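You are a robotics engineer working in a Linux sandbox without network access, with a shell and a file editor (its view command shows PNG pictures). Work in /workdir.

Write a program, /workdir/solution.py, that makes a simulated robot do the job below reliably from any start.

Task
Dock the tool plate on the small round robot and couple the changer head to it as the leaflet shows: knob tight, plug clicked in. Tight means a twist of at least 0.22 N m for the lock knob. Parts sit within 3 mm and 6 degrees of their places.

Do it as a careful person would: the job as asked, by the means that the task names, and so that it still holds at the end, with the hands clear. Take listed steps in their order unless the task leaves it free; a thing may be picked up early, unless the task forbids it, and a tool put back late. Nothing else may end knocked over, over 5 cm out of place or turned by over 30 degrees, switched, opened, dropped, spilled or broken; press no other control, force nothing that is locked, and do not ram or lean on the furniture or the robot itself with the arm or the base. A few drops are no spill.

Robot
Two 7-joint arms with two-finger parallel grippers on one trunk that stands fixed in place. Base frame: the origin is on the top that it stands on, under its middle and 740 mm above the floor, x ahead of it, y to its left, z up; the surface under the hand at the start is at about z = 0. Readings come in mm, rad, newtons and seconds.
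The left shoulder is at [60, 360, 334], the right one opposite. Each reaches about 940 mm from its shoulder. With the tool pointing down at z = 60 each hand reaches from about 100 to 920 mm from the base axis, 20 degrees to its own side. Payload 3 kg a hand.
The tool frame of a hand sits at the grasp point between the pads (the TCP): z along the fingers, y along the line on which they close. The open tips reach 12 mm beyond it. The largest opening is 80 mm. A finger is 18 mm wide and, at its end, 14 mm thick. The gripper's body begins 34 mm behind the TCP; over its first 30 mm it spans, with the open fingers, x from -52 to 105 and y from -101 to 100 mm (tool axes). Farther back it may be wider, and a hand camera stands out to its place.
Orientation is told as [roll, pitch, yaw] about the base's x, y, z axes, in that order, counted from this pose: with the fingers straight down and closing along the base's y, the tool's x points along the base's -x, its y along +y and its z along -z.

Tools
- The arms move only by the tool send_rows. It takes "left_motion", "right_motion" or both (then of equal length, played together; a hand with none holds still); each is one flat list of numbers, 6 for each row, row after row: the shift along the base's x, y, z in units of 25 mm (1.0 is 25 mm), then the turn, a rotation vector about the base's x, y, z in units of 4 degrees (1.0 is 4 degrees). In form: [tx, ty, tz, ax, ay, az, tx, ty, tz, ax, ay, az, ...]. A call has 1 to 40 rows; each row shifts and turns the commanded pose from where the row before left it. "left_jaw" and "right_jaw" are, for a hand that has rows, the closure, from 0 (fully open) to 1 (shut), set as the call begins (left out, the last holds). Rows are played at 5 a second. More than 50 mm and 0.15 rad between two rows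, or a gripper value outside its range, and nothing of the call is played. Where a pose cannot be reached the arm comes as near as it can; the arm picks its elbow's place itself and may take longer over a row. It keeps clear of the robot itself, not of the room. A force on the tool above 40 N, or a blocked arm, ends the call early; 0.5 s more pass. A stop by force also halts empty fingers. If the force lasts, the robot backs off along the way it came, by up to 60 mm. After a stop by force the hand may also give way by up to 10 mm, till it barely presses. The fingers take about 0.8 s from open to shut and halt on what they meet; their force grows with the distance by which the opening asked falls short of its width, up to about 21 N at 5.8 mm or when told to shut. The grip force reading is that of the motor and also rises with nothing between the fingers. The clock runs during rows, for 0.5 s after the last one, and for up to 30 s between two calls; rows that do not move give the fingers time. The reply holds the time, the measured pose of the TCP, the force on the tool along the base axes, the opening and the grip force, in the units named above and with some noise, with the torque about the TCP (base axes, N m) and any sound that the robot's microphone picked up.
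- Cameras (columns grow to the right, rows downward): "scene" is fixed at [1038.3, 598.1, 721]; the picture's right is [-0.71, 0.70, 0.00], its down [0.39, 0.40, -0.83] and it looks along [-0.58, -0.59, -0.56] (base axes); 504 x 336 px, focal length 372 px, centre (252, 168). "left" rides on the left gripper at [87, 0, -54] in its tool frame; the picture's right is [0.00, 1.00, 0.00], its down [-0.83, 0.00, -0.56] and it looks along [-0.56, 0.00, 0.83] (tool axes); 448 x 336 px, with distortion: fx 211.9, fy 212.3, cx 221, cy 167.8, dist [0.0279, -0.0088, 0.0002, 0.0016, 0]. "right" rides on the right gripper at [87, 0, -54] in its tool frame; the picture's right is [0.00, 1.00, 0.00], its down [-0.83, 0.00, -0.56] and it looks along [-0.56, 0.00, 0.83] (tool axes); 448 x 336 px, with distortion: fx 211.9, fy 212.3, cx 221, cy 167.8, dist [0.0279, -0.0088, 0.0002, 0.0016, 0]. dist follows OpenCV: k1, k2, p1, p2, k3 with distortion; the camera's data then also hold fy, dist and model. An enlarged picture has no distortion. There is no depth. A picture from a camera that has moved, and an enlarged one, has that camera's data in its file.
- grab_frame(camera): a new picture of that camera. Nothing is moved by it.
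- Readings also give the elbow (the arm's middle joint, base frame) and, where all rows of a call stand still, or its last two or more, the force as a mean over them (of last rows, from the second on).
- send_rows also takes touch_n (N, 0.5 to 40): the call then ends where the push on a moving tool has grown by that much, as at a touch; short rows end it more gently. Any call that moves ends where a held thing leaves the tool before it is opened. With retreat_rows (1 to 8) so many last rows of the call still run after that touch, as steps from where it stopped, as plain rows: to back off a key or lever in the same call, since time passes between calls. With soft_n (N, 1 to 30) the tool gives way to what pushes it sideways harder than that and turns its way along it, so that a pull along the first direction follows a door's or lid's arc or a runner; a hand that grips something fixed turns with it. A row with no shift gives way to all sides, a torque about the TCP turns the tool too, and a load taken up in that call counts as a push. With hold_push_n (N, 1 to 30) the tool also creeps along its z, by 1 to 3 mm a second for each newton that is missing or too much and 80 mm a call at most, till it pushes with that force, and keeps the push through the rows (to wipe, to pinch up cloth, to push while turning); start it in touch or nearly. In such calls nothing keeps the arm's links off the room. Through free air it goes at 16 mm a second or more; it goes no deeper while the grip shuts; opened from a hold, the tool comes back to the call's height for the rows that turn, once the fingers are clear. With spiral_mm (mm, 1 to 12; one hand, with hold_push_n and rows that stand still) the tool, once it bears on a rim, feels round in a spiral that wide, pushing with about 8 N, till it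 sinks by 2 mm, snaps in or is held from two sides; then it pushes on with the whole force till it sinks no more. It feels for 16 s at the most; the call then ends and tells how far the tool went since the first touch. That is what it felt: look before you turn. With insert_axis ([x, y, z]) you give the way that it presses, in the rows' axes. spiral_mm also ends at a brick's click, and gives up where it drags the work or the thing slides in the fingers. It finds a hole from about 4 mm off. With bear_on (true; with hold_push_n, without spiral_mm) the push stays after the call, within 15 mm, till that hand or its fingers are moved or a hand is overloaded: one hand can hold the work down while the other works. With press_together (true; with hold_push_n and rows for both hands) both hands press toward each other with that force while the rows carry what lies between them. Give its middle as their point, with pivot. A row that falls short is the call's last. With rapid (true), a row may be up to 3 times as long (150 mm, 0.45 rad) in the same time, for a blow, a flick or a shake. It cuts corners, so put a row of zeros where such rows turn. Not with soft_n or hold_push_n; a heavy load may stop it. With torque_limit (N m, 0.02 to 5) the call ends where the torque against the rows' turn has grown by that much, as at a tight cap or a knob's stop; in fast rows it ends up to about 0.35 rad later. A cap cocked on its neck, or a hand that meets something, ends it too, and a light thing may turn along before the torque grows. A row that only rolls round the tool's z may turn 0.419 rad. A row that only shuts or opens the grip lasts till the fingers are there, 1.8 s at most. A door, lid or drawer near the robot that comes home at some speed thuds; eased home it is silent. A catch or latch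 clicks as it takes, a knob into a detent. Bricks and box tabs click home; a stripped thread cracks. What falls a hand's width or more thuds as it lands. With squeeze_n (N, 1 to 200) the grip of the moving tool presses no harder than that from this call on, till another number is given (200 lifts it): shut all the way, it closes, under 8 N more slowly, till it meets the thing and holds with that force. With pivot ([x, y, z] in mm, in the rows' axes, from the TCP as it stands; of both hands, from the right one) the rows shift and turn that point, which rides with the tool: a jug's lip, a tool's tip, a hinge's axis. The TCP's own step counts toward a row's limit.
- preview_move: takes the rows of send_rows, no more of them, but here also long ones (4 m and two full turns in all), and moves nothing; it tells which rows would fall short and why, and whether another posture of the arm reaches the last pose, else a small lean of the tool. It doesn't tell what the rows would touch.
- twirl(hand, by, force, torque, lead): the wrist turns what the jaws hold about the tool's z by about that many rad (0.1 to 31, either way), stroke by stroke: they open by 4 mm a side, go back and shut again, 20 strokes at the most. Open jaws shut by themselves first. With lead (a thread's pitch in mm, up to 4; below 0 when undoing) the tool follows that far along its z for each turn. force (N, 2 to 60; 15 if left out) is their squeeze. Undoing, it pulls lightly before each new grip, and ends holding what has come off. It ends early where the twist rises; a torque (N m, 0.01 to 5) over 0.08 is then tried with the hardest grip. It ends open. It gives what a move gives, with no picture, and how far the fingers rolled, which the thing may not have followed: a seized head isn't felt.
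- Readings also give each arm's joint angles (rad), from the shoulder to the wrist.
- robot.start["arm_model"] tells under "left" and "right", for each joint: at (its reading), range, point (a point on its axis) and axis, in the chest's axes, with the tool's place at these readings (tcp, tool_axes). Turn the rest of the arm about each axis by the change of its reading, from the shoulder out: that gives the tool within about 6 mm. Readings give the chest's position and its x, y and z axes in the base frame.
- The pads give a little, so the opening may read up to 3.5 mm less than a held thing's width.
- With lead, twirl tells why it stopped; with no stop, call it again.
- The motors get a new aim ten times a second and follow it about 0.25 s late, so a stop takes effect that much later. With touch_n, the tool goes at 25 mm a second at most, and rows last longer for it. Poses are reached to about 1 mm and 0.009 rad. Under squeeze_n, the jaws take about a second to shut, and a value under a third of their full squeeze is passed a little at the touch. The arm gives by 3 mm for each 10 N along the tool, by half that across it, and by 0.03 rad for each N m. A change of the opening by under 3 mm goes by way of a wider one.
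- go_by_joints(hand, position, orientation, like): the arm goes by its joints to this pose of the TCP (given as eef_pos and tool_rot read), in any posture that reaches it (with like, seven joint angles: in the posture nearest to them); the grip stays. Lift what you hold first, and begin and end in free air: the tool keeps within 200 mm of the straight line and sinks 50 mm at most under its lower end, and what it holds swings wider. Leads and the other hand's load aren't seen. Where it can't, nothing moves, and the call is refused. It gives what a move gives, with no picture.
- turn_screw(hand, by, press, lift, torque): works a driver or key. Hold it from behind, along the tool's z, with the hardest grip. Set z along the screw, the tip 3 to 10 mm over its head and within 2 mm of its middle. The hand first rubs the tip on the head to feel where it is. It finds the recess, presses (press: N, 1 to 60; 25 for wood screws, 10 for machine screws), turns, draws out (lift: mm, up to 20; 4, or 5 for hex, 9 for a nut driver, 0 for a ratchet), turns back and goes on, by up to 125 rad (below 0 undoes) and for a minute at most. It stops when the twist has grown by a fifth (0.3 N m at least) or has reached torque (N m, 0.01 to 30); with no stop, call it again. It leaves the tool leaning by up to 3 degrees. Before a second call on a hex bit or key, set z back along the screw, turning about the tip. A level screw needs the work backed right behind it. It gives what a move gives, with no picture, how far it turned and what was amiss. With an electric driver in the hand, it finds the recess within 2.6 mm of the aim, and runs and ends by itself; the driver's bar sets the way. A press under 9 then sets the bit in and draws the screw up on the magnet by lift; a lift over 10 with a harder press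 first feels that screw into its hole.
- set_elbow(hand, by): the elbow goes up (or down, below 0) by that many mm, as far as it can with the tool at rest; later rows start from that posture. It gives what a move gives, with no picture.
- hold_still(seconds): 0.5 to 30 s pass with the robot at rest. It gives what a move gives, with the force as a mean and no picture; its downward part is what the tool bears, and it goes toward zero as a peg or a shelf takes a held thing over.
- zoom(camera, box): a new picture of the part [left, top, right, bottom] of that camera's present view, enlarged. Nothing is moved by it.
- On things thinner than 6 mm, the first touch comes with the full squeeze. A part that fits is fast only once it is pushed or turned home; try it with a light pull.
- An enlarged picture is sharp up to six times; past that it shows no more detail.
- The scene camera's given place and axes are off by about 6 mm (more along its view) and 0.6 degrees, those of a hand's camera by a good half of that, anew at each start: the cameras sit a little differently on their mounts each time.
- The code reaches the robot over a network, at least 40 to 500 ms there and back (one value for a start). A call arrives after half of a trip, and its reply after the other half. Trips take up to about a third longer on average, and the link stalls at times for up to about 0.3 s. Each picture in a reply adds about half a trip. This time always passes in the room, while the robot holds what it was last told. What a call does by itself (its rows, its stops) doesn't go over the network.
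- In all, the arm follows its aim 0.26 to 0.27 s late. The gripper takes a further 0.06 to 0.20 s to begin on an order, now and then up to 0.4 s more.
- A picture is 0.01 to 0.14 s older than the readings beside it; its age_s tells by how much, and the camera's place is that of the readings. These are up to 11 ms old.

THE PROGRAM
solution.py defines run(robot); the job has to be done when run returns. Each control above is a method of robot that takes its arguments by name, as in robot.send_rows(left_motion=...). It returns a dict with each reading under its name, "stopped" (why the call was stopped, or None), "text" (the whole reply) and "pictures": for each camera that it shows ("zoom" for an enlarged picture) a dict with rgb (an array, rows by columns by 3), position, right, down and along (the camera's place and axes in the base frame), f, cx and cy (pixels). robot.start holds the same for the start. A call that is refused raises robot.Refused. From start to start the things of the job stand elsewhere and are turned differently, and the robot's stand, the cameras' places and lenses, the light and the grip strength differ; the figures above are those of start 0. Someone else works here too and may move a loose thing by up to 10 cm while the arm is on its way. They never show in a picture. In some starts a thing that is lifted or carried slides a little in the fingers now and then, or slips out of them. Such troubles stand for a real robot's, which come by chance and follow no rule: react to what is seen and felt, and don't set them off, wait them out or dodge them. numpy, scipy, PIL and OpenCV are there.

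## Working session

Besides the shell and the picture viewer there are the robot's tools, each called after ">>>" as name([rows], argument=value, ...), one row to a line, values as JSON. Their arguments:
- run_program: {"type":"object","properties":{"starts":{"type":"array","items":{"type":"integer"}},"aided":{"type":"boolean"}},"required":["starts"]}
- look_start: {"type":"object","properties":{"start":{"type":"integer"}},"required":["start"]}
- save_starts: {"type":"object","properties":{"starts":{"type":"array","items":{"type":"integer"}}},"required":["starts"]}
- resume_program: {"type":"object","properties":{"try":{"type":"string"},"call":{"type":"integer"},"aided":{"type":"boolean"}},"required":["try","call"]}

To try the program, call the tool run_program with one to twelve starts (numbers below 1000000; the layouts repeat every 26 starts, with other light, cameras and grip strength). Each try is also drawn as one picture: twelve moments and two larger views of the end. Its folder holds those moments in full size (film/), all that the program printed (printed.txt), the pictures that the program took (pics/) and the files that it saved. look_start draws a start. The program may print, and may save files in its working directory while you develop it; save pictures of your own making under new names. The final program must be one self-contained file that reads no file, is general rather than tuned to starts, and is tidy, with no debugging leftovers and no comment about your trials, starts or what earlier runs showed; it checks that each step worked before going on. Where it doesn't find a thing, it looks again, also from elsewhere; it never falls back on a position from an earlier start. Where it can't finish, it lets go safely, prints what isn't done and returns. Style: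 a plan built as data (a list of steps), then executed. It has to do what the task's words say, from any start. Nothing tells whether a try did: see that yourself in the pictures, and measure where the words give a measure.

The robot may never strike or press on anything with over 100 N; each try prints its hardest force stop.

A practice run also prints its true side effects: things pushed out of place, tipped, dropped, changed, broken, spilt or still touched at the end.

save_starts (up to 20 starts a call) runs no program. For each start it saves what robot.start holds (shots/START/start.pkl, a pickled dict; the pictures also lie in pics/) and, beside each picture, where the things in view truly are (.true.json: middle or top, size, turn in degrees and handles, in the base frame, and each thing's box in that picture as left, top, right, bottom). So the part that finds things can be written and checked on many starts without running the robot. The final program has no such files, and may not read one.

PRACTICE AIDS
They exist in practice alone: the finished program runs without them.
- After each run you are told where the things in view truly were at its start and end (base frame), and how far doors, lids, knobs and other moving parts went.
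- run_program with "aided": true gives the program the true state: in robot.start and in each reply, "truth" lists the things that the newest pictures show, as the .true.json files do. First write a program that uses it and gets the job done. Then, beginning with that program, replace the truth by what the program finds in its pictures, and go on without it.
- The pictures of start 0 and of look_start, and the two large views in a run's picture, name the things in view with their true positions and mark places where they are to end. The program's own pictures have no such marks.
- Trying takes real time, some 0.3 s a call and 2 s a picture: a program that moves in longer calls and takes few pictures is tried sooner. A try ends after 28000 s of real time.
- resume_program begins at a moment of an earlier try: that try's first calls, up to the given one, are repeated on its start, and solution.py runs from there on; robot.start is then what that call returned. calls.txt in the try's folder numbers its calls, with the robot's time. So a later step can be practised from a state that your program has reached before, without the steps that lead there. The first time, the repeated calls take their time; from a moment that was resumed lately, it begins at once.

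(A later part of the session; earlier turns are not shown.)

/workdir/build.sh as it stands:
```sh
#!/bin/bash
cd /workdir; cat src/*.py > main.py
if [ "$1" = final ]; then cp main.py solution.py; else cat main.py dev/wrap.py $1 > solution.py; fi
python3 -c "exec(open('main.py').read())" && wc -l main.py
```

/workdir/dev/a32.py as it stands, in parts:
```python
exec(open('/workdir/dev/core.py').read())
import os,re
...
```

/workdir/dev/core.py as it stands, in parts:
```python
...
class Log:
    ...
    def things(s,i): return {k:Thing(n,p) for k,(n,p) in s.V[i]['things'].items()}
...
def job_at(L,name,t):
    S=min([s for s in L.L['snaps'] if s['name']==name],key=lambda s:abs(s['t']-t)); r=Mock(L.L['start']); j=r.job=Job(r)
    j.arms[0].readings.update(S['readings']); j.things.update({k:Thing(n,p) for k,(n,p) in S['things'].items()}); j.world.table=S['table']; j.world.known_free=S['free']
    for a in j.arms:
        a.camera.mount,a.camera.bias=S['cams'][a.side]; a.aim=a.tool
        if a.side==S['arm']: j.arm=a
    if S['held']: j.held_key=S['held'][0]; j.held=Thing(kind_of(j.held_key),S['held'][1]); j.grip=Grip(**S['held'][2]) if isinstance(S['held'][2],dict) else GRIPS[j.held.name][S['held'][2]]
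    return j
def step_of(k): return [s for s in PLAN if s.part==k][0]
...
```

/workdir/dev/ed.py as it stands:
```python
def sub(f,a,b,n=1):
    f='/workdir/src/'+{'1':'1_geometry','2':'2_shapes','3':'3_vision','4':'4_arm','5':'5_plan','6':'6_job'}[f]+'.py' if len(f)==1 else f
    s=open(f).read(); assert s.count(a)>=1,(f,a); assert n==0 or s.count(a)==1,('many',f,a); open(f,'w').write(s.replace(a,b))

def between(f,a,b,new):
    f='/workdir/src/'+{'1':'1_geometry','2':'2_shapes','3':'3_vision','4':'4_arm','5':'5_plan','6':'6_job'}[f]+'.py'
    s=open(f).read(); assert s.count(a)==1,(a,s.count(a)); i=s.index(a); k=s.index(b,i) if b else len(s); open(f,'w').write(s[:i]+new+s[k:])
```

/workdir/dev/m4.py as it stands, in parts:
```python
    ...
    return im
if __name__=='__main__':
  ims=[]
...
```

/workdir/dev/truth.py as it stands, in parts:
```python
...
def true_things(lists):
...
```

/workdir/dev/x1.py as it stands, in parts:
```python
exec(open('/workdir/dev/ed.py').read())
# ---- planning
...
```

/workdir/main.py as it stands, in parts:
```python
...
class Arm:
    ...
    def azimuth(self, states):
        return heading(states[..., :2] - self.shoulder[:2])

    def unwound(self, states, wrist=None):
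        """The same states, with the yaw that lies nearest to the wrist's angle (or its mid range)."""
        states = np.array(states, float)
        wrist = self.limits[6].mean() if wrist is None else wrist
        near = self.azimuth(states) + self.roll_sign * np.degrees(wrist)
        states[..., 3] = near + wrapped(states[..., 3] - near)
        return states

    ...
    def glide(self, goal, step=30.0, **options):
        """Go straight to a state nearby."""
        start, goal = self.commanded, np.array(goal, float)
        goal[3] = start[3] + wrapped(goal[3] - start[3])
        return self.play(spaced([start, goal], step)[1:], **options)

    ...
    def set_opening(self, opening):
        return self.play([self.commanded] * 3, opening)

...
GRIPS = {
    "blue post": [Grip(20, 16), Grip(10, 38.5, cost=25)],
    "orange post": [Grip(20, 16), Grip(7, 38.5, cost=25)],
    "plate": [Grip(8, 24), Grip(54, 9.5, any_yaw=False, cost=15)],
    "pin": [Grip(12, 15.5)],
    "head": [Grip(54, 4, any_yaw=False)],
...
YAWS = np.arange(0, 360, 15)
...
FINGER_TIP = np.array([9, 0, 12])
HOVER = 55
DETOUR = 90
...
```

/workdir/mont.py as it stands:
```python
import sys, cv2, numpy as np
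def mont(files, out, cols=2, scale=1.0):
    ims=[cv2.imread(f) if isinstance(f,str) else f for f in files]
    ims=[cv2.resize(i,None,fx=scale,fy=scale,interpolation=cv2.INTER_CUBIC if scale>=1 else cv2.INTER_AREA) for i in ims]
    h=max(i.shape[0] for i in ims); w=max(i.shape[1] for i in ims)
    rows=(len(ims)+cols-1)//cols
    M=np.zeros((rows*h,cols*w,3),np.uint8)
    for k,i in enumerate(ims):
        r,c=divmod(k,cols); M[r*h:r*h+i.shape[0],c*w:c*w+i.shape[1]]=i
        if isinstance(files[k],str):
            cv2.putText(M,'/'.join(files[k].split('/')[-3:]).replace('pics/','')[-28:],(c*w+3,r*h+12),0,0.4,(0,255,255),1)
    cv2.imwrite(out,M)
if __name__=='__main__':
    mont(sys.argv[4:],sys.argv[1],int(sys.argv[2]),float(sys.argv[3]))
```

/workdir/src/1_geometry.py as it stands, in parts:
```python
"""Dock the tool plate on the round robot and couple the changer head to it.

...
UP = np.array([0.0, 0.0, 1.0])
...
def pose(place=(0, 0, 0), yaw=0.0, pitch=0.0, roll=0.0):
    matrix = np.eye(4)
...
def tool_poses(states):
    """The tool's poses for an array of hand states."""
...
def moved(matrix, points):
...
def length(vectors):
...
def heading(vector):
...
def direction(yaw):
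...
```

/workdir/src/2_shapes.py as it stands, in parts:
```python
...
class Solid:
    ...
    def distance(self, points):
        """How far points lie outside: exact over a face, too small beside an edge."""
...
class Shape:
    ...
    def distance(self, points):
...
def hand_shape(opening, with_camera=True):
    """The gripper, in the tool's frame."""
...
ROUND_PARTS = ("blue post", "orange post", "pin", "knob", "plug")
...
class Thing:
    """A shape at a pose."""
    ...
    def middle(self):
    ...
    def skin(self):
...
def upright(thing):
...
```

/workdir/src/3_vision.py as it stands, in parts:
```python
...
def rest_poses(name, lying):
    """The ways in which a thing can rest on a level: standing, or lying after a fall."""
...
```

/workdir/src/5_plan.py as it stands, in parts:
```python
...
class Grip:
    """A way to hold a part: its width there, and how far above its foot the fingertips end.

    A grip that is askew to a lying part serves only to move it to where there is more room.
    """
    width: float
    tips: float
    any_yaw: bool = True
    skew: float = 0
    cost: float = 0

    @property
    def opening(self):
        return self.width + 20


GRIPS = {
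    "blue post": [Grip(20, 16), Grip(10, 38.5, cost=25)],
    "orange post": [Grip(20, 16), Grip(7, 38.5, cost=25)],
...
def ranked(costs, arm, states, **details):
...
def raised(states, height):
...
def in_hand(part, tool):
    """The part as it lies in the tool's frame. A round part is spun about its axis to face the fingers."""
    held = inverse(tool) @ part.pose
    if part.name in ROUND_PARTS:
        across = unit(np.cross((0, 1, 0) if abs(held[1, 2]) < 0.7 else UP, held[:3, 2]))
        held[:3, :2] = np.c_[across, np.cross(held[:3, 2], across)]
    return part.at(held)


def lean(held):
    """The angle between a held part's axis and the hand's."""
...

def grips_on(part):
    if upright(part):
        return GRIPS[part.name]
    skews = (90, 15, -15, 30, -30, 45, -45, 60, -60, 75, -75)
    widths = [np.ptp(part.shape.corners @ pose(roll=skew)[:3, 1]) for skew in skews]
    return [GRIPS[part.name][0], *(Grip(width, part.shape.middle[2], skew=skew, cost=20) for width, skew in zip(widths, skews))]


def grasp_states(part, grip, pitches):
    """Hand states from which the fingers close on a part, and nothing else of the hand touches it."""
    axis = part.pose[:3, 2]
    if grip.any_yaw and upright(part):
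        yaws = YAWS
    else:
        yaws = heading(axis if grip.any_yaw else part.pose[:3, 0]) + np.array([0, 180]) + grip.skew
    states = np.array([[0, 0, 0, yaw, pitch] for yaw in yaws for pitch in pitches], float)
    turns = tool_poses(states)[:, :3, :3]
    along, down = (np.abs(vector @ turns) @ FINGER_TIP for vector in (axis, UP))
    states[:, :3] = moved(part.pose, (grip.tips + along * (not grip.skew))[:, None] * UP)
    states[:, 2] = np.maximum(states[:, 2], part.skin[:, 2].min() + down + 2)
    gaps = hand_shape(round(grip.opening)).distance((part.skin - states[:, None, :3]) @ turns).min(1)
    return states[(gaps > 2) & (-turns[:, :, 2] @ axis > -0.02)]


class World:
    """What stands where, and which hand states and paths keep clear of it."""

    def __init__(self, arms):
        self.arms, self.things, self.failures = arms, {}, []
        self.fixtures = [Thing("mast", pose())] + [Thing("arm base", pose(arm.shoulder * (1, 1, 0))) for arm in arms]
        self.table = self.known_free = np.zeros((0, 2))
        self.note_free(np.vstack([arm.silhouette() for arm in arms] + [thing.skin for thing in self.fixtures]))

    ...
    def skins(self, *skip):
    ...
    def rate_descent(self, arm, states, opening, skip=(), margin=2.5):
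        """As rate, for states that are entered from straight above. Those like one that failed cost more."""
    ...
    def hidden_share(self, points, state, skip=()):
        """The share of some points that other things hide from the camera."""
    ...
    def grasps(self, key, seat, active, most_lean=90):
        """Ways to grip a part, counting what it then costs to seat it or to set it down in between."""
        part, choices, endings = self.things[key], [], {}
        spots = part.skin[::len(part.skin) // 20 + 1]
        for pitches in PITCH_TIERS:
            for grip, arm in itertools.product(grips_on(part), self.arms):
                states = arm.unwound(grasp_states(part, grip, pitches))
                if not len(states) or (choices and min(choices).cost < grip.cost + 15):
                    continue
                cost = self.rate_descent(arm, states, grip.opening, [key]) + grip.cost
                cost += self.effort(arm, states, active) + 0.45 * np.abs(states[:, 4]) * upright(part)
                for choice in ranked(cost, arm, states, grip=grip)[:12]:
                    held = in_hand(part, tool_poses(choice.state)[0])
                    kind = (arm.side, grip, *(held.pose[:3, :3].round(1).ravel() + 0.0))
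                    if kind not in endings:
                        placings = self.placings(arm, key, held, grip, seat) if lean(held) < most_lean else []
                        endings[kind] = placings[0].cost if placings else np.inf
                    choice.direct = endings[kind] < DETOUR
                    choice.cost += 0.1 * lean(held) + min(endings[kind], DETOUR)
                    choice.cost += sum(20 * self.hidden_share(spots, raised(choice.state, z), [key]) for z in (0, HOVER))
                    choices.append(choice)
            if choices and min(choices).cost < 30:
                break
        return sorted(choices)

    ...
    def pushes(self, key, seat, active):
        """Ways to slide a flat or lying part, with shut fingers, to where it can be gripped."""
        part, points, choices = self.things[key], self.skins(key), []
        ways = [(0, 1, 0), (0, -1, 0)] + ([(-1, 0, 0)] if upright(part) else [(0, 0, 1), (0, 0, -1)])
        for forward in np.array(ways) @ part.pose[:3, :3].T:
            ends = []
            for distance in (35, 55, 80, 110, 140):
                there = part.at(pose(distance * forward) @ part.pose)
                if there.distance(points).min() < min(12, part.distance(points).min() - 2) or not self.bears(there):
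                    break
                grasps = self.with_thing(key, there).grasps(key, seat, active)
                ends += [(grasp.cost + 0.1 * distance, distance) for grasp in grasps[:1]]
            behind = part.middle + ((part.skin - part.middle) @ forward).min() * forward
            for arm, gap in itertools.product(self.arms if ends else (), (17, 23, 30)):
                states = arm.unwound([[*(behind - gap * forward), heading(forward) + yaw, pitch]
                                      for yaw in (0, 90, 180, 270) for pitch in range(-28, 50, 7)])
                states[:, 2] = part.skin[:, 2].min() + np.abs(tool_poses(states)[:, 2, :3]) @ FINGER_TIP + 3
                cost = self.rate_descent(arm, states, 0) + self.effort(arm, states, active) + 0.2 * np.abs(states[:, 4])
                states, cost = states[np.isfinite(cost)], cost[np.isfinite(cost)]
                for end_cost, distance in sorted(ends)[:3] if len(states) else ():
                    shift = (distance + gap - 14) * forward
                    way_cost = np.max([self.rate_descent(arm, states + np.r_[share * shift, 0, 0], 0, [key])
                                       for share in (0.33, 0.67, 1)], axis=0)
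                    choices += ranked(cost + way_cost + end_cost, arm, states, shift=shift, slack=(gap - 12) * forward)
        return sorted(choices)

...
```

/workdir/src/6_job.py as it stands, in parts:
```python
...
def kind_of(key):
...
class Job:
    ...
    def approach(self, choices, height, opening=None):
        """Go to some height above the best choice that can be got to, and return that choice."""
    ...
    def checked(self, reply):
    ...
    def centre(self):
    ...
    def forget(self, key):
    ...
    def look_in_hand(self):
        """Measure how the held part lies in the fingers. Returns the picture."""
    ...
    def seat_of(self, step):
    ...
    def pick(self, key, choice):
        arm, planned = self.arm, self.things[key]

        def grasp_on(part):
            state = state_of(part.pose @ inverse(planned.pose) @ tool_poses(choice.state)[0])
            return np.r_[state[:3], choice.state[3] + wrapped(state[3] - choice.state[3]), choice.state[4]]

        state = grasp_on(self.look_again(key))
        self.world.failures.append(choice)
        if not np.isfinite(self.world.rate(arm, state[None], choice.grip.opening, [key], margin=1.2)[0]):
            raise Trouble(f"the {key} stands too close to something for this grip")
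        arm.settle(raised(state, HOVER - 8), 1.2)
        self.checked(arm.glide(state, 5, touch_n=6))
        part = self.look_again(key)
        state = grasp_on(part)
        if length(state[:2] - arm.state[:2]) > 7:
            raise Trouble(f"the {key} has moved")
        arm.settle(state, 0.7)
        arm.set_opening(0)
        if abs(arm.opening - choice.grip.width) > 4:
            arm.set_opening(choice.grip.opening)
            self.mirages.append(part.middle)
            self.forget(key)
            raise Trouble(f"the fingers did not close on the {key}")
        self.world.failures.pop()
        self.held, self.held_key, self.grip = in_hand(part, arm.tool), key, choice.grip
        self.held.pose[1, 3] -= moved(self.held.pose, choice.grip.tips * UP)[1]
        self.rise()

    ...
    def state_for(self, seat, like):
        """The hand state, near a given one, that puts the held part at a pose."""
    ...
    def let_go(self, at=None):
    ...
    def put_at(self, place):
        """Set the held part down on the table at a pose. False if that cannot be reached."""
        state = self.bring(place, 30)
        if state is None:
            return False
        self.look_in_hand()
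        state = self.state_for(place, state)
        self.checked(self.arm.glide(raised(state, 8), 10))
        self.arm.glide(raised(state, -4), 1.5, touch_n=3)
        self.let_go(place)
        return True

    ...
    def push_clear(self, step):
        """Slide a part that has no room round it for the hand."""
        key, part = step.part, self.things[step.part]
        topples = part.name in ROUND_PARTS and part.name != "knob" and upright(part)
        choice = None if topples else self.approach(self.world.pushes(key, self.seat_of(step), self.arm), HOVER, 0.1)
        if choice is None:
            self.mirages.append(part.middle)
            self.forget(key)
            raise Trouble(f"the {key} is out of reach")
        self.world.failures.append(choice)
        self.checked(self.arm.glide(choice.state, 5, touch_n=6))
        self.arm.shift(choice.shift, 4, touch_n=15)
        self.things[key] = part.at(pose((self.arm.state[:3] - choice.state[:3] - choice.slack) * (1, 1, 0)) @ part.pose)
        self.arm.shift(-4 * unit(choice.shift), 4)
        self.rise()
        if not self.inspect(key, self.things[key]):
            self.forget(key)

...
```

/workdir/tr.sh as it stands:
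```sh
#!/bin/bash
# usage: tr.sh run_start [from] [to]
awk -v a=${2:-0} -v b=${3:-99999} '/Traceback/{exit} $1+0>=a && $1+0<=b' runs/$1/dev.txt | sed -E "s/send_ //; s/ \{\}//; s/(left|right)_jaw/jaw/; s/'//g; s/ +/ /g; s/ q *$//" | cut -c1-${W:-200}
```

```bash
cd /workdir && cat > dev/m7.py <<'EOF'
exec(open('/workdir/dev/core.py').read())
import re
from collections import Counter
rows=[l for f in ('/tmp/o0','/tmp/o1') for l in open(f) if 'axis-tan' in l]
open('dev/cases.txt','w').write(''.join(rows)) if rows else None
EOF
python3 dev/m7.py; cat > dev/m8.py <<'EOF'
exec(open('/workdir/dev/core.py').read())
import re
from collections import Counter
def cases(sel):
    cur=None
    for l in open('dev/cases.txt').read().strip().split('\n')[sel]:
        m=re.match(r'(\S+) (.*) (none|push) \w+ \[ *(\S+) +(\S+)\] gap (.*) axis-tan (\S+)',l); run,key=m.group(1,2)
        if cur!=run: L=Log(run); cur=run; tr=true_things([V['truth'] for V in L.V[:12]][::-1]).get('leaflet')
        S=[s for s in L.L['snaps'] if s['name']=='line_up' and s['args'][0]==key]
        j=job_at(L,'line_up',S[0]['t']); j.things['leaflet']=tr; p=np.array([float(m.group(4)),float(m.group(5)),0]); gap=eval(m.group(6))['round robot'] if 'round' in m.group(6) else None
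        yaw=float(m.group(7))+heading(p-j.centre)+90
        c=[Thing(kind_of(key),pose(p,yaw+d)@rest_poses(kind_of(key),True)[0]) for d in (0,180)]
        j.things[key]=min(c,key=lambda t:abs(j.things['round robot'].distance(t.skin).min()-(gap or 0)))
        yield run,key,j,m.group(6)
if __name__=='__main__' and sys.argv[0].endswith('m8.py'):
  for run,key,j,gaps in cases(slice(int(sys.argv[1]),None,2)):
    part=j.things[key]; w=j.world; out=[]
    for name,pitches,offs,margin in (('p',(-50,-43,-36,-25,-15,0,15,25,36,43,50,57,64),(0,),2.5),('o',(-36,-30,-25,-15,0,15,25,30,36,43,50),(-6,6),2.5),('po',(-50,-43,-36,-25,-15,0,15,25,36,43,50,57,64),(-6,0,6),2.5),('po9',(-50,-43,-36,-25,-15,0,15,25,36,43,50,57,64),(-9,9),1.5)):
        n=0
        for arm in j.arms:
            for grip in grips_on(part):
                st=grasp_states(part,grip,pitches)
                st=np.vstack([st+np.c_[o*np.array([direction(y) for y in st[:,3]]),np.zeros((len(st),2))] for o in offs])
                n+=np.isfinite(w.rate_descent(arm,arm.unwound(st),grip.opening,[key],margin)).sum()
        out.append('%s %d'%(name,n))
    print(run[9:],key,part.middle.round()[:2],' '.join(out),gaps.replace("'",'').replace('round robot','rr'),flush=True)
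EOF
export OMP_NUM_THREADS=1; time (python3 dev/m8.py 0 > /tmp/p0 2>&1 &  python3 dev/m8.py 1 > /tmp/p1 2>&1; wait); cat /tmp/p0 /tmp/p1
```

```text
1 plug [ 315. -219.] p 0 o 0 po 0 po9 0 {rr: 16, leaflet: 57}
1 pin 2 [ 446. -243.] p 0 o 0 po 0 po9 0 {rr: 25, leaflet: 23}
14 blue post [548. -63.] p 0 o 4 po 2 po9 0 {rr: 8, leaflet: 70, holder: 83, pin: 58}
16 plug [541.   3.] p 0 o 0 po 0 po9 0 {rr: 15, holder: 33}
4 plug [ 555. -261.] p 0 o 0 po 0 po9 0 {rr: 46, leaflet: 2}
7 blue post [442.  54.] p 0 o 0 po 0 po9 0 {rr: 33, leaflet: 21, orange post: 3}
30 pin 2 [281. -78.] p 0 o 0 po 0 po9 0 {rr: 13, holder: 54}
36 orange post [743. -25.] p 0 o 0 po 0 po9 0 {rr: 18, holder: 39}
36 blue post [555.  83.] p 0 o 0 po 0 po9 3 {rr: 21, pin: 68}
40 pin 2 [551. -77.] p 0 o 0 po 0 po9 0 {rr: 1, leaflet: 61}
44 orange post [ 233. -138.] p 0 o 0 po 0 po9 0 {rr: 11, knob: 81}
44 blue post [516. -75.] p 0 o 0 po 0 po9 0 {rr: 36, leaflet: 5}
10 orange post [759. -67.] p 0 o 0 po 0 po9 0 {rr: 10, holder: 11, blue post: 89}
13 pin 2 [ 608. -136.] p 0 o 4 po 4 po9 10 {rr: 72, holder: 12}
2 pin 1 [479. 128.] p 0 o 0 po 0 po9 1 {rr: 41, holder: 14, plug: 57, pin: 8}
6 pin 2 [ 502. -196.] p 0 o 0 po 0 po9 3 {rr: 20, leaflet: 64, holder: 80}
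9 pin 1 [ 555. -142.] p 0 o 0 po 0 po9 0 {rr: 48, leaflet: 12}
31 pin 1 [ 565. -120.] p 0 o 0 po 0 po9 4 {rr: 25, holder: 13, plug: 89, pin: 90}
31 pin 2 [529. -17.] p 0 o 0 po 0 po9 2 {rr: 8, holder: 60}
34 pin 2 [ 388. -241.] p 0 o 2 po 2 po9 0 {rr: 30, leaflet: 33}
38 plug [ 546. -158.] p 0 o 0 po 0 po9 0 {rr: 19, leaflet: 43, holder: 36}
45 plug [ 333. -261.] p 0 o 0 po 0 po9 0 {rr: 3}
1 blue post [ 279. -159.] p 0 o 0 po 0 po9 0 {rr: 4, head: 50}
11 blue post [ 261. -176.] p 0 o 0 po 0 po9 1 {rr: 20, pin: 29}
14 blue post [ 328. -256.] p 0 o 2 po 1 po9 0 {rr: 8, plate: 70}
4 orange post [ 239. -150.] p 0 o 0 po 0 po9 0 {rr: 3, knob: 58}
7 orange post [205.  -8.] p 0 o 0 po 0 po9 0 {rr: 6, holder: 23, blue post: 88}
26 orange post [465.  83.] p 0 o 6 po 6 po9 7 {rr: 25}
33 pin 2 [ 286. -245.] p 0 o 0 po 0 po9 0 {rr: 25}
36 orange post [465.  -9.] p 0 o 0 po 0 po9 0 {rr: 4, plate: 57}
40 pin 2 [ 512. -272.] p 0 o 0 po 0 po9 1 {rr: 12, head: 30}
44 pin 2 [436. -61.] p 0 o 0 po 0 po9 0 {rr: 6, leaflet: 72, holder: 40}
44 pin 2 [456. -66.] p 0 o 0 po 0 po9 0 {rr: 21, leaflet: 51, holder: 50}
10 pin 1 [ 849. -107.] p 0 o 0 po 0 po9 0 {leaflet: 89, holder: 10}
13 orange post [529.   1.] p 0 o 0 po 0 po9 0 {rr: 7, holder: 53}
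13 blue post [545. -56.] p 0 o 0 po 0 po9 2 {rr: 7, holder: 37, orange post: 60, pin: 70}
6 pin 2 [ 475. -208.] p 0 o 0 po 0 po9 0 {rr: 13, leaflet: 85}
9 plug [ 225. -139.] p 0 o 0 po 0 po9 0 {rr: 12}
9 blue post [524. -48.] p 0 o 0 po 0 po9 0 {rr: 17, leaflet: 33}
31 pin 2 [ 551. -105.] p 0 o 0 po 0 po9 0 {rr: 12, holder: 28}
34 pin 2 [540. -85.] p 0 o 0 po 0 po9 0 {rr: 1, holder: 40, blue post: 88}
38 pin 2 [483.  38.] p 0 o 0 po 0 po9 0 {rr: 3}
43 blue post [596.  18.] p 0 o 8 po 8 po9 8 {rr: 29, holder: 37, plug: 81, pin: 48}
45 pin 1 [552. -46.] p 0 o 0 po 0 po9 0 {rr: 19, leaflet: 58, holder: 83}
real	4m46.865s
user	9m16.926s
sys	0m2.171s
```

```bash
cd /workdir && cat > dev/m9.py <<'EOF'
exec(open('/workdir/dev/m8.py').read().split("if __name__")[0])
for run,key,j,gaps in cases(slice(None)):
    if (run[9:],key) not in (('33','pin 2'),('6','pin 2'),('30','pin 2'),('16','plug'),('11','blue post')): continue
    part=j.things[key]; w=j.world; out=heading(part.middle-j.centre); print(run,key,part.middle.round(),'r',round(length(part.middle[:2]-j.centre[:2])),'out',round(out),j.centre.round())
    for arm in j.arms:
        for yaw,ps in ((out,(-15,-25,-36,-45,-55)),(out+180,(15,25,36,45,55,65))):
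            st=np.array([[*part.middle,yaw,p] for p in ps]); st[:,2]=np.abs(tool_poses(st)[:,2,:3])@FINGER_TIP+2
            print('  ',arm.side,'az',round(arm.azimuth(st[0])),'d',round(length(st[0,:2]-arm.shoulder[:2])),ps[0],why(w,arm,arm.unwound(st),45,[key]).replace('round robot','rr'))
EOF
python3 dev/m9.py
```

```text
013_start11 blue post [ 261. -176.   10.] r 171 out -171 [ 430. -150.    0.]
   left az -69 d 573 -15 hand-rr-6 hand-rr-20 hand-rr-32 link-rr-32 link-rr-50
   left az -69 d 573 15 hand-rr-14 hand-rr-20 hand-rr-32 link-rr-32 link-rr-50 link-rr-52
   right az 42 d 273 -15 hand-rr-6 hand-rr-20 hand-rr-32 link-rr-32 link-rr-50
   right az 42 d 273 15 hand-rr-14 hand-rr-20 hand-rr-32 link-rr-32 link-rr-50 link-rr-52
013_start16 plug [541.   3.   9.] r 163 out 31 [401. -80.   0.]
   left az -37 d 599 -15 hand-rr-10 q7 reach reach reach
   left az -37 d 599 15 hand-rr-10 hand-rr-27 link-head-38 link-knob-51 link-rr-53 link-rr-48
   right az 37 d 602 -15 link-knob-39 link-head-49 link-plate-56 reach reach
   right az 37 d 602 15 link-knob-39 link-head-49 link-plate-56 reach reach reach
014_start30 pin 2 [281. -78.   6.] r 157 out 129 [ 380. -200.    0.]
   left az -63 d 491 -15 hand-rr-16 hand-rr-32 link-plate-36 link-plate-50 link-rr-48
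   left az -63 d 491 15 hand-rr-16 hand-rr-32 link-plate-36 link-plate-50 link-rr-48 link-rr-47
   right az 52 d 358 -15 hand-rr-16 hand-rr-32 link-plate-36 link-plate-50 link-rr-48
   right az 52 d 358 15 hand-rr-16 hand-rr-32 link-plate-36 link-plate-50 link-rr-48 link-rr-47
014_start33 pin 2 [ 286. -245.    6.] r 169 out -109 [340. -85.   0.]
   left az -70 d 646 -15 link-plate-6 hand-rr-21 hand-rr-32 link-plate-35 link-rr-50
   left az -70 d 646 15 reach reach reach reach reach reach
   right az 27 d 253 -15 hand-rr-4 hand-rr-21 hand-rr-32 link-plate-35 link-rr-50
   right az 27 d 253 15 hand-rr-13 hand-rr-21 hand-rr-32 link-plate-35 link-rr-50 link-rr-51
013_start6 pin 2 [ 475. -208.    6.] r 148 out -59 [400. -80.   0.]
   left az -54 d 703 -15 hand-rr-25 link-plate-33 link-pin-35 link-rr-54 reach
   left az -54 d 703 15 hand-rr-25 link-plate-33 link-pin-35 link-rr-54 reach reach
   right az 20 d 442 -15 reach reach reach reach reach
   right az 20 d 442 15 hand-rr-25 hand-rr-31 link-pin-35 link-plate-52 link-rr-49 link-rr-45
013_start6 pin 2 [ 502. -196.    6.] r 155 out -49 [400. -80.   0.]
   left az -52 d 710 -15 hand-rr-18 link-plate-38 link-plate-44 link-rr-58 reach
   left az -52 d 710 15 hand-rr-18 link-plate-38 link-plate-44 link-rr-58 reach reach
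   right az 20 d 471 -15 reach reach reach reach reach
   right az 20 d 471 15 hand-rr-18 hand-rr-32 link-pin-35 link-plate-48 link-rr-51 link-rr-52
```

```bash
cd /workdir && sed -i 's/for yaw,ps in ((out,(-15,-25,-36,-45,-55)),(out+180,/for yaw,ps in ((out+180,(-15,-25,-36,-45,-55)),(out,/' dev/m9.py && python3 dev/m9.py
```

```text
013_start11 blue post [ 261. -176.   10.] r 171 out -171 [ 430. -150.    0.]
   left az -69 d 573 -15 floor2 reach reach reach reach
   left az -69 d 573 15 hand-rr-4 hand-rr1 floor2 floor2 floor-2 floor-14
   right az 42 d 273 -15 reach reach reach reach reach
   right az 42 d 273 15 hand-rr-4 hand-rr1 floor2 floor2 floor-2 floor-14
013_start16 plug [541.   3.   9.] r 163 out 31 [401. -80.   0.]
   left az -37 d 599 -15 floor2 floor2 floor-3 floor-19 floor-37
   left az -37 d 599 15 hand-rr-9 hand-rr1 floor2 floor2 floor-2 floor-14
   right az 37 d 602 -15 floor2 floor2 floor-3 floor-19 reach
   right az 37 d 602 15 hand-rr-9 hand-rr1 floor2 floor2 reach reach
014_start30 pin 2 [281. -78.   6.] r 157 out 129 [ 380. -200.    0.]
   left az -63 d 491 -15 hand-rr-1 floor2 reach reach reach
   left az -63 d 491 15 hand-rr-6 hand-rr1 reach reach reach reach
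   right az 52 d 358 -15 reach reach reach reach reach
   right az 52 d 358 15 hand-rr-6 hand-rr1 floor2 floor2 floor-2 floor-14
014_start33 pin 2 [ 286. -245.    6.] r 169 out -109 [340. -85.   0.]
   left az -70 d 646 -15 q7 q7 q7 q7 reach
   left az -70 d 646 15 hand-rr-9 hand-rr1 link-arm base-5 link-arm base-28 reach reach
   right az 27 d 253 -15 floor2 floor2 floor-3 floor-19 floor-37
   right az 27 d 253 15 reach reach reach reach reach reach
013_start6 pin 2 [ 475. -208.    6.] r 148 out -59 [400. -80.   0.]
   left az -54 d 703 -15 hand-rr-8 hand-rr1 reach reach reach
   left az -54 d 703 15 hand-rr-8 hand-rr1 reach reach reach reach
   right az 20 d 442 -15 hand-rr-8 hand-rr1 link-leaflet-39 link-leaflet-45 link-leaflet-46
   right az 20 d 442 15 hand-rr-8 hand-rr1 link-leaflet-39 link-leaflet-45 link-leaflet-46 link-leaflet-47
013_start6 pin 2 [ 502. -196.    6.] r 155 out -49 [400. -80.   0.]
   left az -52 d 710 -15 hand-leaflet-5 reach reach reach reach
   left az -52 d 710 15 hand-rr-7 reach reach reach reach reach
   right az 20 d 471 -15 hand-leaflet-5 hand-leaflet-4 link-leaflet-15 link-leaflet-37 link-leaflet-50
   right az 20 d 471 15 hand-rr-7 hand-rr1 link-leaflet-15 link-leaflet-37 link-leaflet-50 link-leaflet-55
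```

```bash
cd /workdir && python3 - <<'EOF'
exec(open('/workdir/dev/ed.py').read())
between('5','    """A way to hold a part: its width','GRIPS = {','''    """A way to hold a part: its width there, and how far above its foot the fingertips end.

    A rough grip closes on a lying part at some skew. It serves only to move the part to where there is more room.
    """
    width: float
    tips: float
    any_yaw: bool = True
    cost: float = 0
    rough: bool = False
    skew: float = 0

    @property
    def opening(self):
        return self.width + 20


''')
between('5','def grips_on','class World','''def grips_on(part):
    if upright(part):
        return GRIPS[part.name]
    rough = [Grip(np.ptp(part.shape.corners @ pose(roll=skew)[:3, 1]), part.shape.middle[2], rough=True, skew=skew,
                  cost=DETOUR + 20) for skew in range(-75, 91, 15)]
    return GRIPS[part.name][:1] + rough


def grasp_states(part, grip, pitches):
    """Hand states from which the fingers close on a part, and nothing else of the hand touches it."""
    axis = part.pose[:3, 2]
    if grip.any_yaw and upright(part):
        yaws = YAWS
    else:
        yaws = heading(axis if grip.any_yaw else part.pose[:3, 0]) + grip.skew + np.array([0, 180])
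    states = np.array([[0, 0, 0, yaw, pitch] for yaw in yaws for pitch in pitches], float)
    turns = tool_poses(states)[:, :3, :3]
    along, down = (np.abs(vector @ turns) @ FINGER_TIP for vector in (axis, UP))
    states[:, :3] = part.middle if grip.rough else moved(part.pose, (grip.tips + along)[:, None] * UP)
    states[:, 2] = np.maximum(states[:, 2], part.skin[:, 2].min() + down + 2)
    gaps = hand_shape(round(grip.opening)).distance((part.skin - states[:, None, :3]) @ turns).min(1)
    if not grip.rough:
        return states[(gaps > 2) & (-turns[:, :, 2] @ axis > -0.02)]
    aside = direction(yaws[0]) * min(np.ptp(part.skin @ direction(yaws[0])) / 2 - 4, 11)
    return np.vstack([states[gaps > 2] + np.r_[side * aside, 0, 0] for side in (0, 1, -1)])


''')
between('5','                for choice in ranked(cost, arm, states, grip=grip)[:12]:','            if choices and min(choices).cost < 30','''                if grip.rough:
                    cost += 0.5 * length(states[:, :2] - part.middle[:2])
                    choices += ranked(cost, arm, states, grip=grip, direct=False)[:3]
                    continue
                for choice in ranked(cost, arm, states, grip=grip)[:12]:
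                    held = in_hand(part, tool_poses(choice.state)[0])
                    kind = (arm.side, grip, *(held.pose[:3, :3].round(1).ravel() + 0.0))
                    if kind not in endings:
                        placings = self.placings(arm, key, held, grip, seat) if lean(held) < most_lean else []
                        endings[kind] = placings[0].cost if placings else np.inf
                    choice.direct = endings[kind] < DETOUR
                    choice.cost += 0.1 * lean(held) + min(endings[kind], DETOUR)
                    choice.cost += sum(20 * self.hidden_share(spots, raised(choice.state, z), [key]) for z in (0, HOVER))
                    choices.append(choice)
''')
sub('6','''        arm.set_opening(0)
        if abs(arm.opening - choice.grip.width) > 4:
            arm.set_opening(choice.grip.opening)''','''        arm.set_opening(0)
        grip = replace(choice.grip, width=max(arm.opening, 8)) if choice.grip.rough else choice.grip
        if abs(arm.opening - grip.width) > 4:
            arm.set_opening(grip.opening)''')
sub('6','''in_hand(part, arm.tool), key, choice.grip
        self.held.pose[1, 3] -= moved(self.held.pose, choice.grip.tips * UP)[1]''','''in_hand(part, arm.tool), key, grip
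        self.held.pose[1, 3] -= moved(self.held.pose, grip.tips * UP)[1]''')
sub('6','''        self.look_in_hand()
        state = self.state_for(place, state)
        self.checked(self.arm.glide(raised(state, 8), 10))
        self.arm.glide(raised(state, -4), 1.5, touch_n=3)
        self.let_go(place)
        return True''','''        key = self.held_key
        if not self.grip.rough:
            self.look_in_hand()
            state = self.state_for(place, state)
        self.checked(self.arm.glide(raised(state, 8), 10))
        self.arm.glide(raised(state, -4), 1.5, touch_n=3)
        self.let_go(place)
        if self.grip.rough:
            self.forget(key)
        return True''')
EOF
cat > dev/m10.py <<'EOF'
exec(open('/workdir/dev/m8.py').read().split("if __name__")[0])
R=Counter()
for run,key,j,gaps in cases(slice(int(sys.argv[1]),None,2)):
    t0=time.time(); G=j.grasps(step_of(key),j.world); dt=time.time()-t0; r='grasp'
    if not G: r='push' if j.world.pushes(key,j.seat_of(step_of(key)),j.arm) else 'none'
    R[r]+=1
    print(run[9:],key,r,'%.0fs'%dt,(round(G[0].cost),G[0].grip.skew,int(G[0].state[4])) if G else gaps.replace("'",'').replace('round robot','rr'),flush=True)
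print(R)
EOF
export OMP_NUM_THREADS=1; time (python3 dev/m10.py 0 > /tmp/p0 2>&1 &  python3 dev/m10.py 1 > /tmp/p1 2>&1; wait); cat /tmp/p0 /tmp/p1
```

```text
1 plug grasp 11s (138, 0, -30)
1 pin 2 none 10s {rr: 25, leaflet: 23}
14 blue post grasp 10s (130, -75, 36)
16 plug grasp 3s (122, -30, -25)
4 plug none 9s {rr: 46, leaflet: 2}
7 blue post none 10s {rr: 33, leaflet: 21, orange post: 3}
30 pin 2 grasp 11s (129, 15, 36)
36 orange post none 8s {rr: 18, holder: 39}
36 blue post grasp 3s (120, 0, -25)
40 pin 2 grasp 12s (128, 15, 36)
44 orange post grasp 10s (127, 30, 43)
44 blue post none 11s {rr: 36, leaflet: 5}
10 orange post grasp 6s (140, 0, -10)
13 pin 2 grasp 8s (132, -45, 36)
2 pin 1 grasp 8s (136, 30, -5)
6 pin 2 grasp 9s (138, 75, 30)
9 pin 1 none 8s {rr: 48, leaflet: 12}
31 pin 1 grasp 3s (122, 15, -15)
31 pin 2 grasp 11s (128, -60, 43)
34 pin 2 grasp 8s (149, -75, -15)
38 plug grasp 10s (143, -30, -5)
45 plug grasp 9s (135, -45, -30)
Counter({'grasp': 16, 'none': 6})
1 blue post grasp 11s (156, 30, 36)
11 blue post grasp 9s (137, -60, 50)
14 blue post grasp 10s (148, -60, -30)
4 orange post grasp 10s (132, -30, 43)
7 orange post grasp 11s (125, -15, 30)
26 orange post grasp 3s (123, -30, -25)
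33 pin 2 grasp 9s (130, 45, 50)
36 orange post grasp 7s (122, -30, 36)
40 pin 2 none 12s {rr: 12, head: 30}
44 pin 2 grasp 9s (124, 15, 30)
44 pin 2 grasp 12s (133, -60, 30)
10 pin 1 none 4s {leaflet: 89, holder: 10}
13 orange post grasp 2s (123, -45, -25)
13 blue post grasp 10s (138, -45, 30)
6 pin 2 grasp 11s (142, 60, -25)
9 plug grasp 12s (127, -45, 43)
9 blue post none 11s {rr: 17, leaflet: 33}
31 pin 2 grasp 11s (132, -45, 30)
34 pin 2 grasp 11s (136, 30, 30)
38 pin 2 grasp 5s (124, -45, 43)
43 blue post grasp 2s (121, -60, -15)
45 pin 1 grasp 9s (127, 45, 30)
Counter({'grasp': 19, 'none': 3})
real	7m32.504s
user	13m31.037s
sys	0m2.928s
```

```bash
cd /workdir && python3 - <<'EOF'
exec(open('/workdir/dev/ed.py').read())
sub('5','abs(held[1, 2]) < 0.7','abs(held[1, 2]) < 0.98')
sub('5','''        """Ways to slide a flat or lying part, with shut fingers, to where it can be gripped."""
        part, points, choices = self.things[key], self.skins(key), []
        ways = [(0, 1, 0), (0, -1, 0)] + ([(-1, 0, 0)] if upright(part) else [(0, 0, 1), (0, 0, -1)])
        for forward in np.array(ways) @ part.pose[:3, :3].T:''','''        """Ways to slide a flat part, with shut fingers, to where it can be gripped."""
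        part, points, choices = self.things[key], self.skins(key), []
        for forward in np.array([(0, 1, 0), (0, -1, 0), (-1, 0, 0)]) @ part.pose[:3, :3].T:''')
sub('6','''        topples = part.name in ROUND_PARTS and part.name != "knob" and upright(part)
        choice = None if topples else self.approach(self.world.pushes(key, self.seat_of(step), self.arm), HOVER, 0.1)
''','''        flat = upright(part) and part.shape.size[2] < part.shape.size[0]
        choice = self.approach(self.world.pushes(key, self.seat_of(step), self.arm), HOVER, 0.1) if flat else None
''')
EOF
grep -n "TROUBLE" runs/014_start30/dev.txt | head; t=$(grep -m1 "TROUBLE lower" runs/014_start30/dev.txt | awk '{print $1}'); W=170 ./tr.sh 014_start30 $(python3 -c "print($t-42)") $(python3 -c "print($t+60)")
```

```text
134: 153.7   TROUBLE lower the orange post stops 16 mm short
135: 153.7  TROUBLE set_in the orange post stops 16 mm short
154: 172.0   TROUBLE lower the orange post stops 3 mm short
155: 172.0  TROUBLE set_in the orange post stops 3 mm short
347: 301.4    TROUBLE approach the head has left the fingers
348: 301.4   TROUBLE line_up the head has left the fingers
349: 301.4  TROUBLE set_in the head has left the fingers
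 113.6 => approach left c16 [379.0, -162.0, 114.0, -105.0, -0.0] wNone dTrue cpu 0.5
 113.6 l 2 {touch_n: 5} [380.8, -161.9, 137.4] [-0.2, -0.1, -104.6] F [0.3, -0.3, -0.3] w 19.1
 114.7 look_in_hand
 114.7 pic 23 left
 114.7 => look_in_hand blue post@[0.7, 0.3, 26.0] y180.0 t179.8 s0.88 lean 0.2 cpu 0.5
 114.7 adjust round robot 
 114.7 => adjust round robot@[379.8, -200.0, 0.0] y-89.7 t0.0 s0.97 cpu 0.0
 114.7 l 1 {touch_n: 5} [380.1, -162.1, 131.2] [-0.2, -0.1, -104.6] F [0.0, 0.6, -0.3] w 19.1
 116.2 l 1 [380.1, -161.9, 129.5] [-0.3, -0.1, -104.6] F [0.1, -0.1, -1.3] w 19.1
 117.0 lower blue post 8
 117.0 l 10 {touch_n: 8} [380.2, -162.3, 113.8] [-0.3, -0.1, -104.6] F [-1.0, 1.5, 0.5] w 19.1 q TOUCH 
 119.7 => lower foot 87.8 seat 88.0 cpu 0.0
 119.7 l 1 [380.1, -162.1, 113.9] [0.4, -0.4, -104.6] F [-0.5, 0.6, -0.1] w 19.1
 120.5 let_go
 120.5 l 3 {jaw: 0.6} [380.1, -162.1, 113.9] [0.4, -0.4, -104.6] F [0.4, -0.5, 0.0] w 32.0
 121.7 l 3 [379.6, -160.9, 167.6] [-0.1, -0.2, -104.7] F [-0.7, 0.5, 0.5] w 32.0
 122.9 confirm blue post
 122.9 pic 24 left
 122.9 => confirm blue post@[379.7, -162.5, 88.0] y-89.7 t0.0 s0.86 seat [ 379.6 -162. 88. ] cpu 0.1
 122.9 set_in orange post
 122.9 line_up orange post
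 122.9 fetch orange post
 122.9 find orange post
 122.9 approach 55
 122.9 l 9 {jaw: 0.5} [173.7, -123.6, 83.7] [0.1, 0.1, -60.0] F [0.7, 0.4, -0.7] w 39.9
 126.6 => approach left c23 [174.0, -121.0, 28.0, -60.0, 0.0] w20 dTrue cpu 0.2
 126.6 pick orange post left c23 [174.0, -121.0, 28.0, -60.0, 0.0] w20 dTrue
 126.6 look_again orange post
 126.6 pic 25 left
 126.6 => look_again orange post@[172.3, -119.8, 0.0] y0.0 t0.0 s0.95 cpu 0.1
 126.6 l 1 [171.6, -121.5, 75.1] [0.1, 0.0, -60.1] F [0.6, -0.5, -0.5] w 39.9
 127.6 l 1 [173.8, -118.4, 74.8] [0.0, 0.0, -60.1] F [-0.9, -0.1, 0.2] w 39.9
 128.4 l 10 {touch_n: 6} [173.9, -118.1, 28.1] [0.1, 0.0, -60.1] F [0.4, 0.9, 0.1] w 39.9
 131.0 look_again orange post
 131.0 pic 26 left
 131.0 => look_again orange post@[172.4, -119.9, 0.0] y0.0 t0.0 s0.87 cpu 0.1
 131.0 l 1 [173.9, -117.9, 28.2] [0.1, 0.0, -60.1] F [0.0, 0.1, 0.2] w 39.9
 132.1 l 1 [173.1, -119.2, 29.1] [0.1, 0.0, -60.1] F [-0.3, -0.2, 0.4] w 39.9
 132.8 l 3 {jaw: 1.0} [173.1, -119.1, 28.2] [0.1, 0.0, -59.6] F [-0.1, -0.2, 0.7] w 18.7
 134.4 l 3 [172.8, -117.8, 85.7] [-0.2, 0.0, -60.1] F [0.2, -0.6, 0.0] w 18.7
 135.6 approach 34
 135.6 l 11 [377.9, -237.8, 151.4] [-0.1, 0.0, -104.6] F [-0.7, -0.3, -0.1] w 18.7 q [0.7, 0.6, 0.4, 1.7, -0.3, 0.9, -0.6] 
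 139.0 => approach left c13 [380.0, -238.0, 116.0, -105.0, 0.0] wNone dTrue cpu 0.3
 139.0 l 2 {touch_n: 5} [381.2, -237.6, 138.9] [-0.1, 0.0, -104.8] F [-0.1, 0.0, 0.4] w 18.7
 140.1 look_in_hand
 140.1 pic 27 left
 140.1 => look_in_hand orange post@[0.1, 0.4, 28.4] y180.0 t179.8 s0.87 lean 0.2 cpu 0.7
 140.1 adjust round robot 
 140.1 => adjust round robot@[379.7, -200.0, 0.0] y-89.7 t0.0 s0.97 cpu 0.0
 140.1 l 1 {touch_n: 5} [380.3, -236.9, 132.0] [-0.1, 0.0, -104.8] F [-0.1, 0.3, -0.5] w 18.7
 141.8 l 1 [380.5, -236.8, 132.1] [-0.1, 0.0, -104.7] F [-0.2, 0.4, -1.0] w 18.7
 142.6 l 1 [380.7, -238.2, 131.7] [0.2, 0.7, -104.8] F [-0.4, -0.3, 0.0] w 18.7
 143.4 l 1 [380.9, -237.1, 131.9] [-0.1, 0.0, -104.2] F [0.2, 0.0, 0.2] w 18.7
 144.2 l 1 [380.9, -238.2, 132.7] [-0.1, 0.0, -104.7] F [0.7, 0.3, -0.3] w 18.7
 145.0 l 1 [379.7, -238.1, 132.2] [0.2, 0.7, -104.8] F [0.4, 0.0, 0.2] w 19.4
 145.8 lower orange post 8
 145.8 l 10 {touch_n: 8} [380.2, -238.1, 132.3] [-0.3, 0.5, -104.8] F [0.7, -0.9, 0.9] w 18.4 q TOUCH 
 147.2 l 3 {hold_push_n: 12, spiral_mm: 3, insert_axis: [0, 0, -1]} [378.5, -237.1, 132.6] [1.2, 0.1, -104.4] F [0.8, 0.0, 0.3] w 18.4 q row 3 (left hand): it sank and be
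 153.7 TROUBLE lower the orange post stops 16 mm short
 153.7 TROUBLE set_in the orange post stops 16 mm short
 153.7 recover
 153.7 l 6 {touch_n: 15} [378.7, -236.8, 187.2] [0.1, 0.2, -104.4] F [0.7, -0.9, -0.5] w 18.4
 156.6 set_in orange post
 156.6 line_up orange post
 156.6 approach 34
 156.6 l 2 [378.4, -236.9, 149.5] [0.1, 0.2, -104.4] F [-0.1, -0.5, 0.4] w 18.4
 157.9 => approach left c13 [379.0, -238.0, 116.0, -105.0, 0.0] wNone dTrue cpu 0.1
 157.9 l 2 {touch_n: 5} [379.3, -237.5, 138.9] [0.1, 0.2, -104.9] F [0.6, -0.3, -0.5] w 18.4
 159.0 look_in_hand
 159.0 pic 28 left
 159.0 => look_in_hand orange post@[-1.6, 0.4, 41.8] y180.0 t168.0 s0.58 lean 12.0 cpu 0.5
 159.0 adjust round robot 
 159.0 => adjust round robot@[379.7, -200.0, 0.0] y-89.7 t0.0 s0.97 cpu 0.0
 159.0 l 3 {touch_n: 5} [379.6, -244.2, 145.8] [0.2, 11.8, -104.8] F [-0.2, 0.3, -0.8] w 18.4
 160.8 l 1 [378.4, -244.5, 145.4] [0.1, 11.8, -104.8] F [0.0, 0.2, -0.1] w 18.4
 161.6 lower orange post 8
 161.6 l 11 {touch_n: 8} [377.8, -244.9, 134.1] [0.1, 11.7, -104.8] F [-0.7, 0.1, -0.6] w 18.4 q [0.8, 0.8, 0.4, 1.5, -0.4, 1.1, -0.5] TOUCH 
 164.2 l 3 {hold_push_n: 12, spiral_mm: 3, insert_axis: [0, 0, -1]} [377.6, -243.9, 132.6] [0.9, 11.8, -103.4] F [1.5, 0.2, -0.2] w 18.4 q row 3 (left hand): it sank and 
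 172.0 TROUBLE lower the orange post stops 3 mm short
 172.0 TROUBLE set_in the orange post stops 3 mm short
 172.0 recover
 172.0 l 6 {touch_n: 15} [378.2, -243.6, 187.5] [-0.2, 11.9, -103.8] F [-0.9, 0.3, -0.2] w 18.4
 174.8 set_in orange post
 174.8 line_up orange post
 174.8 approach 34
 174.8 l 1 [379.6, -246.5, 163.4] [0.0, 11.8, -104.8] F [0.0, -0.3, 0.4] w 18.4
 175.9 => approach left c4 [378.0, -245.0, 129.0, -105.0, 12.0] wNone dTrue cpu 0.1
 175.9 l 2 {touch_n: 5} [379.6, -244.6, 152.2] [-0.1, 11.8, -104.7] F [-0.7, -0.2, -0.5] w 18.4
 177.0 look_in_hand
 177.0 pic 29 left
 177.0 => look_in_hand orange post@[-1.7, 0.8, 43.5] y180.0 t175.2 s0.84 lean 4.8 cpu 0.7
 177.0 adjust round robot 
 177.0 => adjust round robot@[379.7, -200.0, 0.0] y-89.7 t0.0 s0.97 cpu 0.0
 177.0 l 2 {touch_n: 5} [379.2, -239.7, 147.3] [0.1, 5.0, -104.7] F [-0.6, -0.2, 0.4] w 18.4
 178.8 l 1 [378.7, -239.6, 147.1] [0.0, 5.1, -104.8] F [-0.1, 0.6, 0.5] w 18.4
 179.6 l 1 [378.8, -238.6, 148.1] [0.2, 4.6, -104.8] F [-1.5, -0.5, -0.1] w 18.4
 180.5 l 1 [379.7, -239.1, 147.8] [0.2, 4.7, -104.3] F [0.5, -0.5, -0.5] w 18.4
 181.3 lower orange post 8
 181.3 l 11 {touch_n: 8} [379.4, -238.6, 131.5] [-0.3, 4.6, -104.3] F [0.2, 0.1, 6.6] w 18.4 q [0.8, 0.7, 0.4, 1.6, -0.4, 1.0, -0.5] 
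 184.1 => lower foot 88.0 seat 88.0 cpu 0.0
 184.1 l 1 [379.6, -238.8, 131.6] [0.0, 4.7, -104.8] F [-1.8, -1.9, -0.3] w 18.4
 184.9 let_go
 184.9 l 3 {jaw: 0.6} [380.4, -238.6, 131.3] [0.0, 4.6, -104.8] F [-0.1, 0.0, 0.2] w 32.3
 186.3 l 3 [379.4, -237.7, 185.3] [0.0, 4.6, -104.8] F [-0.1, -0.7, -0.5] w 32.3
 187.5 confirm orange post
 187.5 pic 30 left
 187.5 => confirm orange post@[379.8, -237.4, 88.0] y-89.7 t0.0 s0.80 seat [ 379.9 -238. 88. ] cpu 0.1
 187.5 set_in plate
 187.5 line_up plate
 187.5 fetch plate
 187.5 find plate
 187.5 approach 55
 187.5 park left 35
 187.5 l 9 [477.6, 121.4, 326.6] [-0.3, 0.0, -119.9] F [-0.5, -0.1, -0.3] w 32.3
 196.1 r 7 {jaw: 0.65} [318.9, -399.3, 93.6] [-0.1, 42.8, -45.3] F [-0.3, 0.7, -0.4] w 27.5
 198.3 => approach right c41 [320.0, -400.0, 39.0, -45.0, 43.0] w8 dTrue cpu 0.6
 198.3 pick plate right c41 [320.0, -400.0, 39.0, -45.0, 43.0] w8 dTrue
 198.3 look_again plate
 198.3 pic 31 right
 198.3 => look_again plate@[320.1, -400.0, -0.0] y-75.0 t0.0 s0.86 cpu 0.2
 198.3 r 1 [320.3, -399.8, 87.2] [0.0, 42.7, -45.1] F [-0.5, -0.4, 0.8] w 27.5
 199.4 r 10 {touch_n: 6} [320.0, -399.2, 41.3] [0.4, 43.1, -44.8] F [0.7, -0.2, 0.7] w 27.5
 202.0 look_again plate
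 202.0 pic 32 right
 202.0 => look_again plate@[319.9, -400.3, -0.0] y-75.0 t0.0 s0.81 cpu 0.1
 202.0 r 1 [321.0, -400.4, 41.3] [0.4, 43.1, -44.8] F [-0.3, 0.6, 0.6] w 27.5
 203.0 r 1 [319.9, -400.4, 39.3] [-0.6, 43.0, -45.5] F [-0.8, -1.0, 0.2] w 27.5
 203.8 r 3 {jaw: 1.0} [319.9, -400.4, 39.4] [-0.3, 43.1, -45.3] F [0.3, 0.0, 0.1] w 7.3
 205.0 r 3 [320.0, -400.8, 93.0] [-0.2, 42.9, -44.7] F [-0.1, -0.1, -2.2] w 7.2
 206.2 => fetch cpu 5.6
 206.2 approach 35
 206.2 r 10 [375.5, -199.8, 198.3] [0.1, 42.9, -59.6] F [0.4, 0.8, -2.3] w 7.2
 209.1 => approach right c3 [380.0, -200.0, 163.0, -60.0, 43.0] wNone dTrue cpu 0.2
 209.1 r 2 {touch_n: 5} [380.0, -200.4, 187.5] [0.1, 42.9, -59.6] F [0.9, 0.8, -1.6] w 7.2
 210.1 look_in_hand
 210.1 pic 33 right
 210.1 => look_in_hand plate@[-27.0, -0.2, 29.0] y-141.0 t136.0 s0.86 lean 44.0 cpu 0.7
 210.1 adjust round robot 
 210.1 => adjust round robot@[379.7, -200.0, 0.0] y-89.7 t0.0 s0.97 cpu 0.0
 210.1 r 1 {touch_n: 5} [378.7, -201.3, 180.9] [0.0, 44.0, -59.7] F [0.2, -0.4, -2.5] w 7.2
 211.8 r 1 [379.6, -201.0, 180.5] [0.0, 44.0, -59.6] F [0.8, -0.1, -2.1] w 7.2
 212.6 r 1 [380.8, -199.5, 179.1] [0.0, 44.0, -59.1] F [-0.5, -0.1, -3.1] w 7.2
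 213.4 r 1 [381.1, -200.4, 181.1] [0.1, 44.0, -59.6] F [0.6, 0.7, -2.4] w 7.2
```

```bash
cd /workdir && ./build.sh && rm -rf src_015 && cp -r src src_015
```

```text
1960 main.py
```

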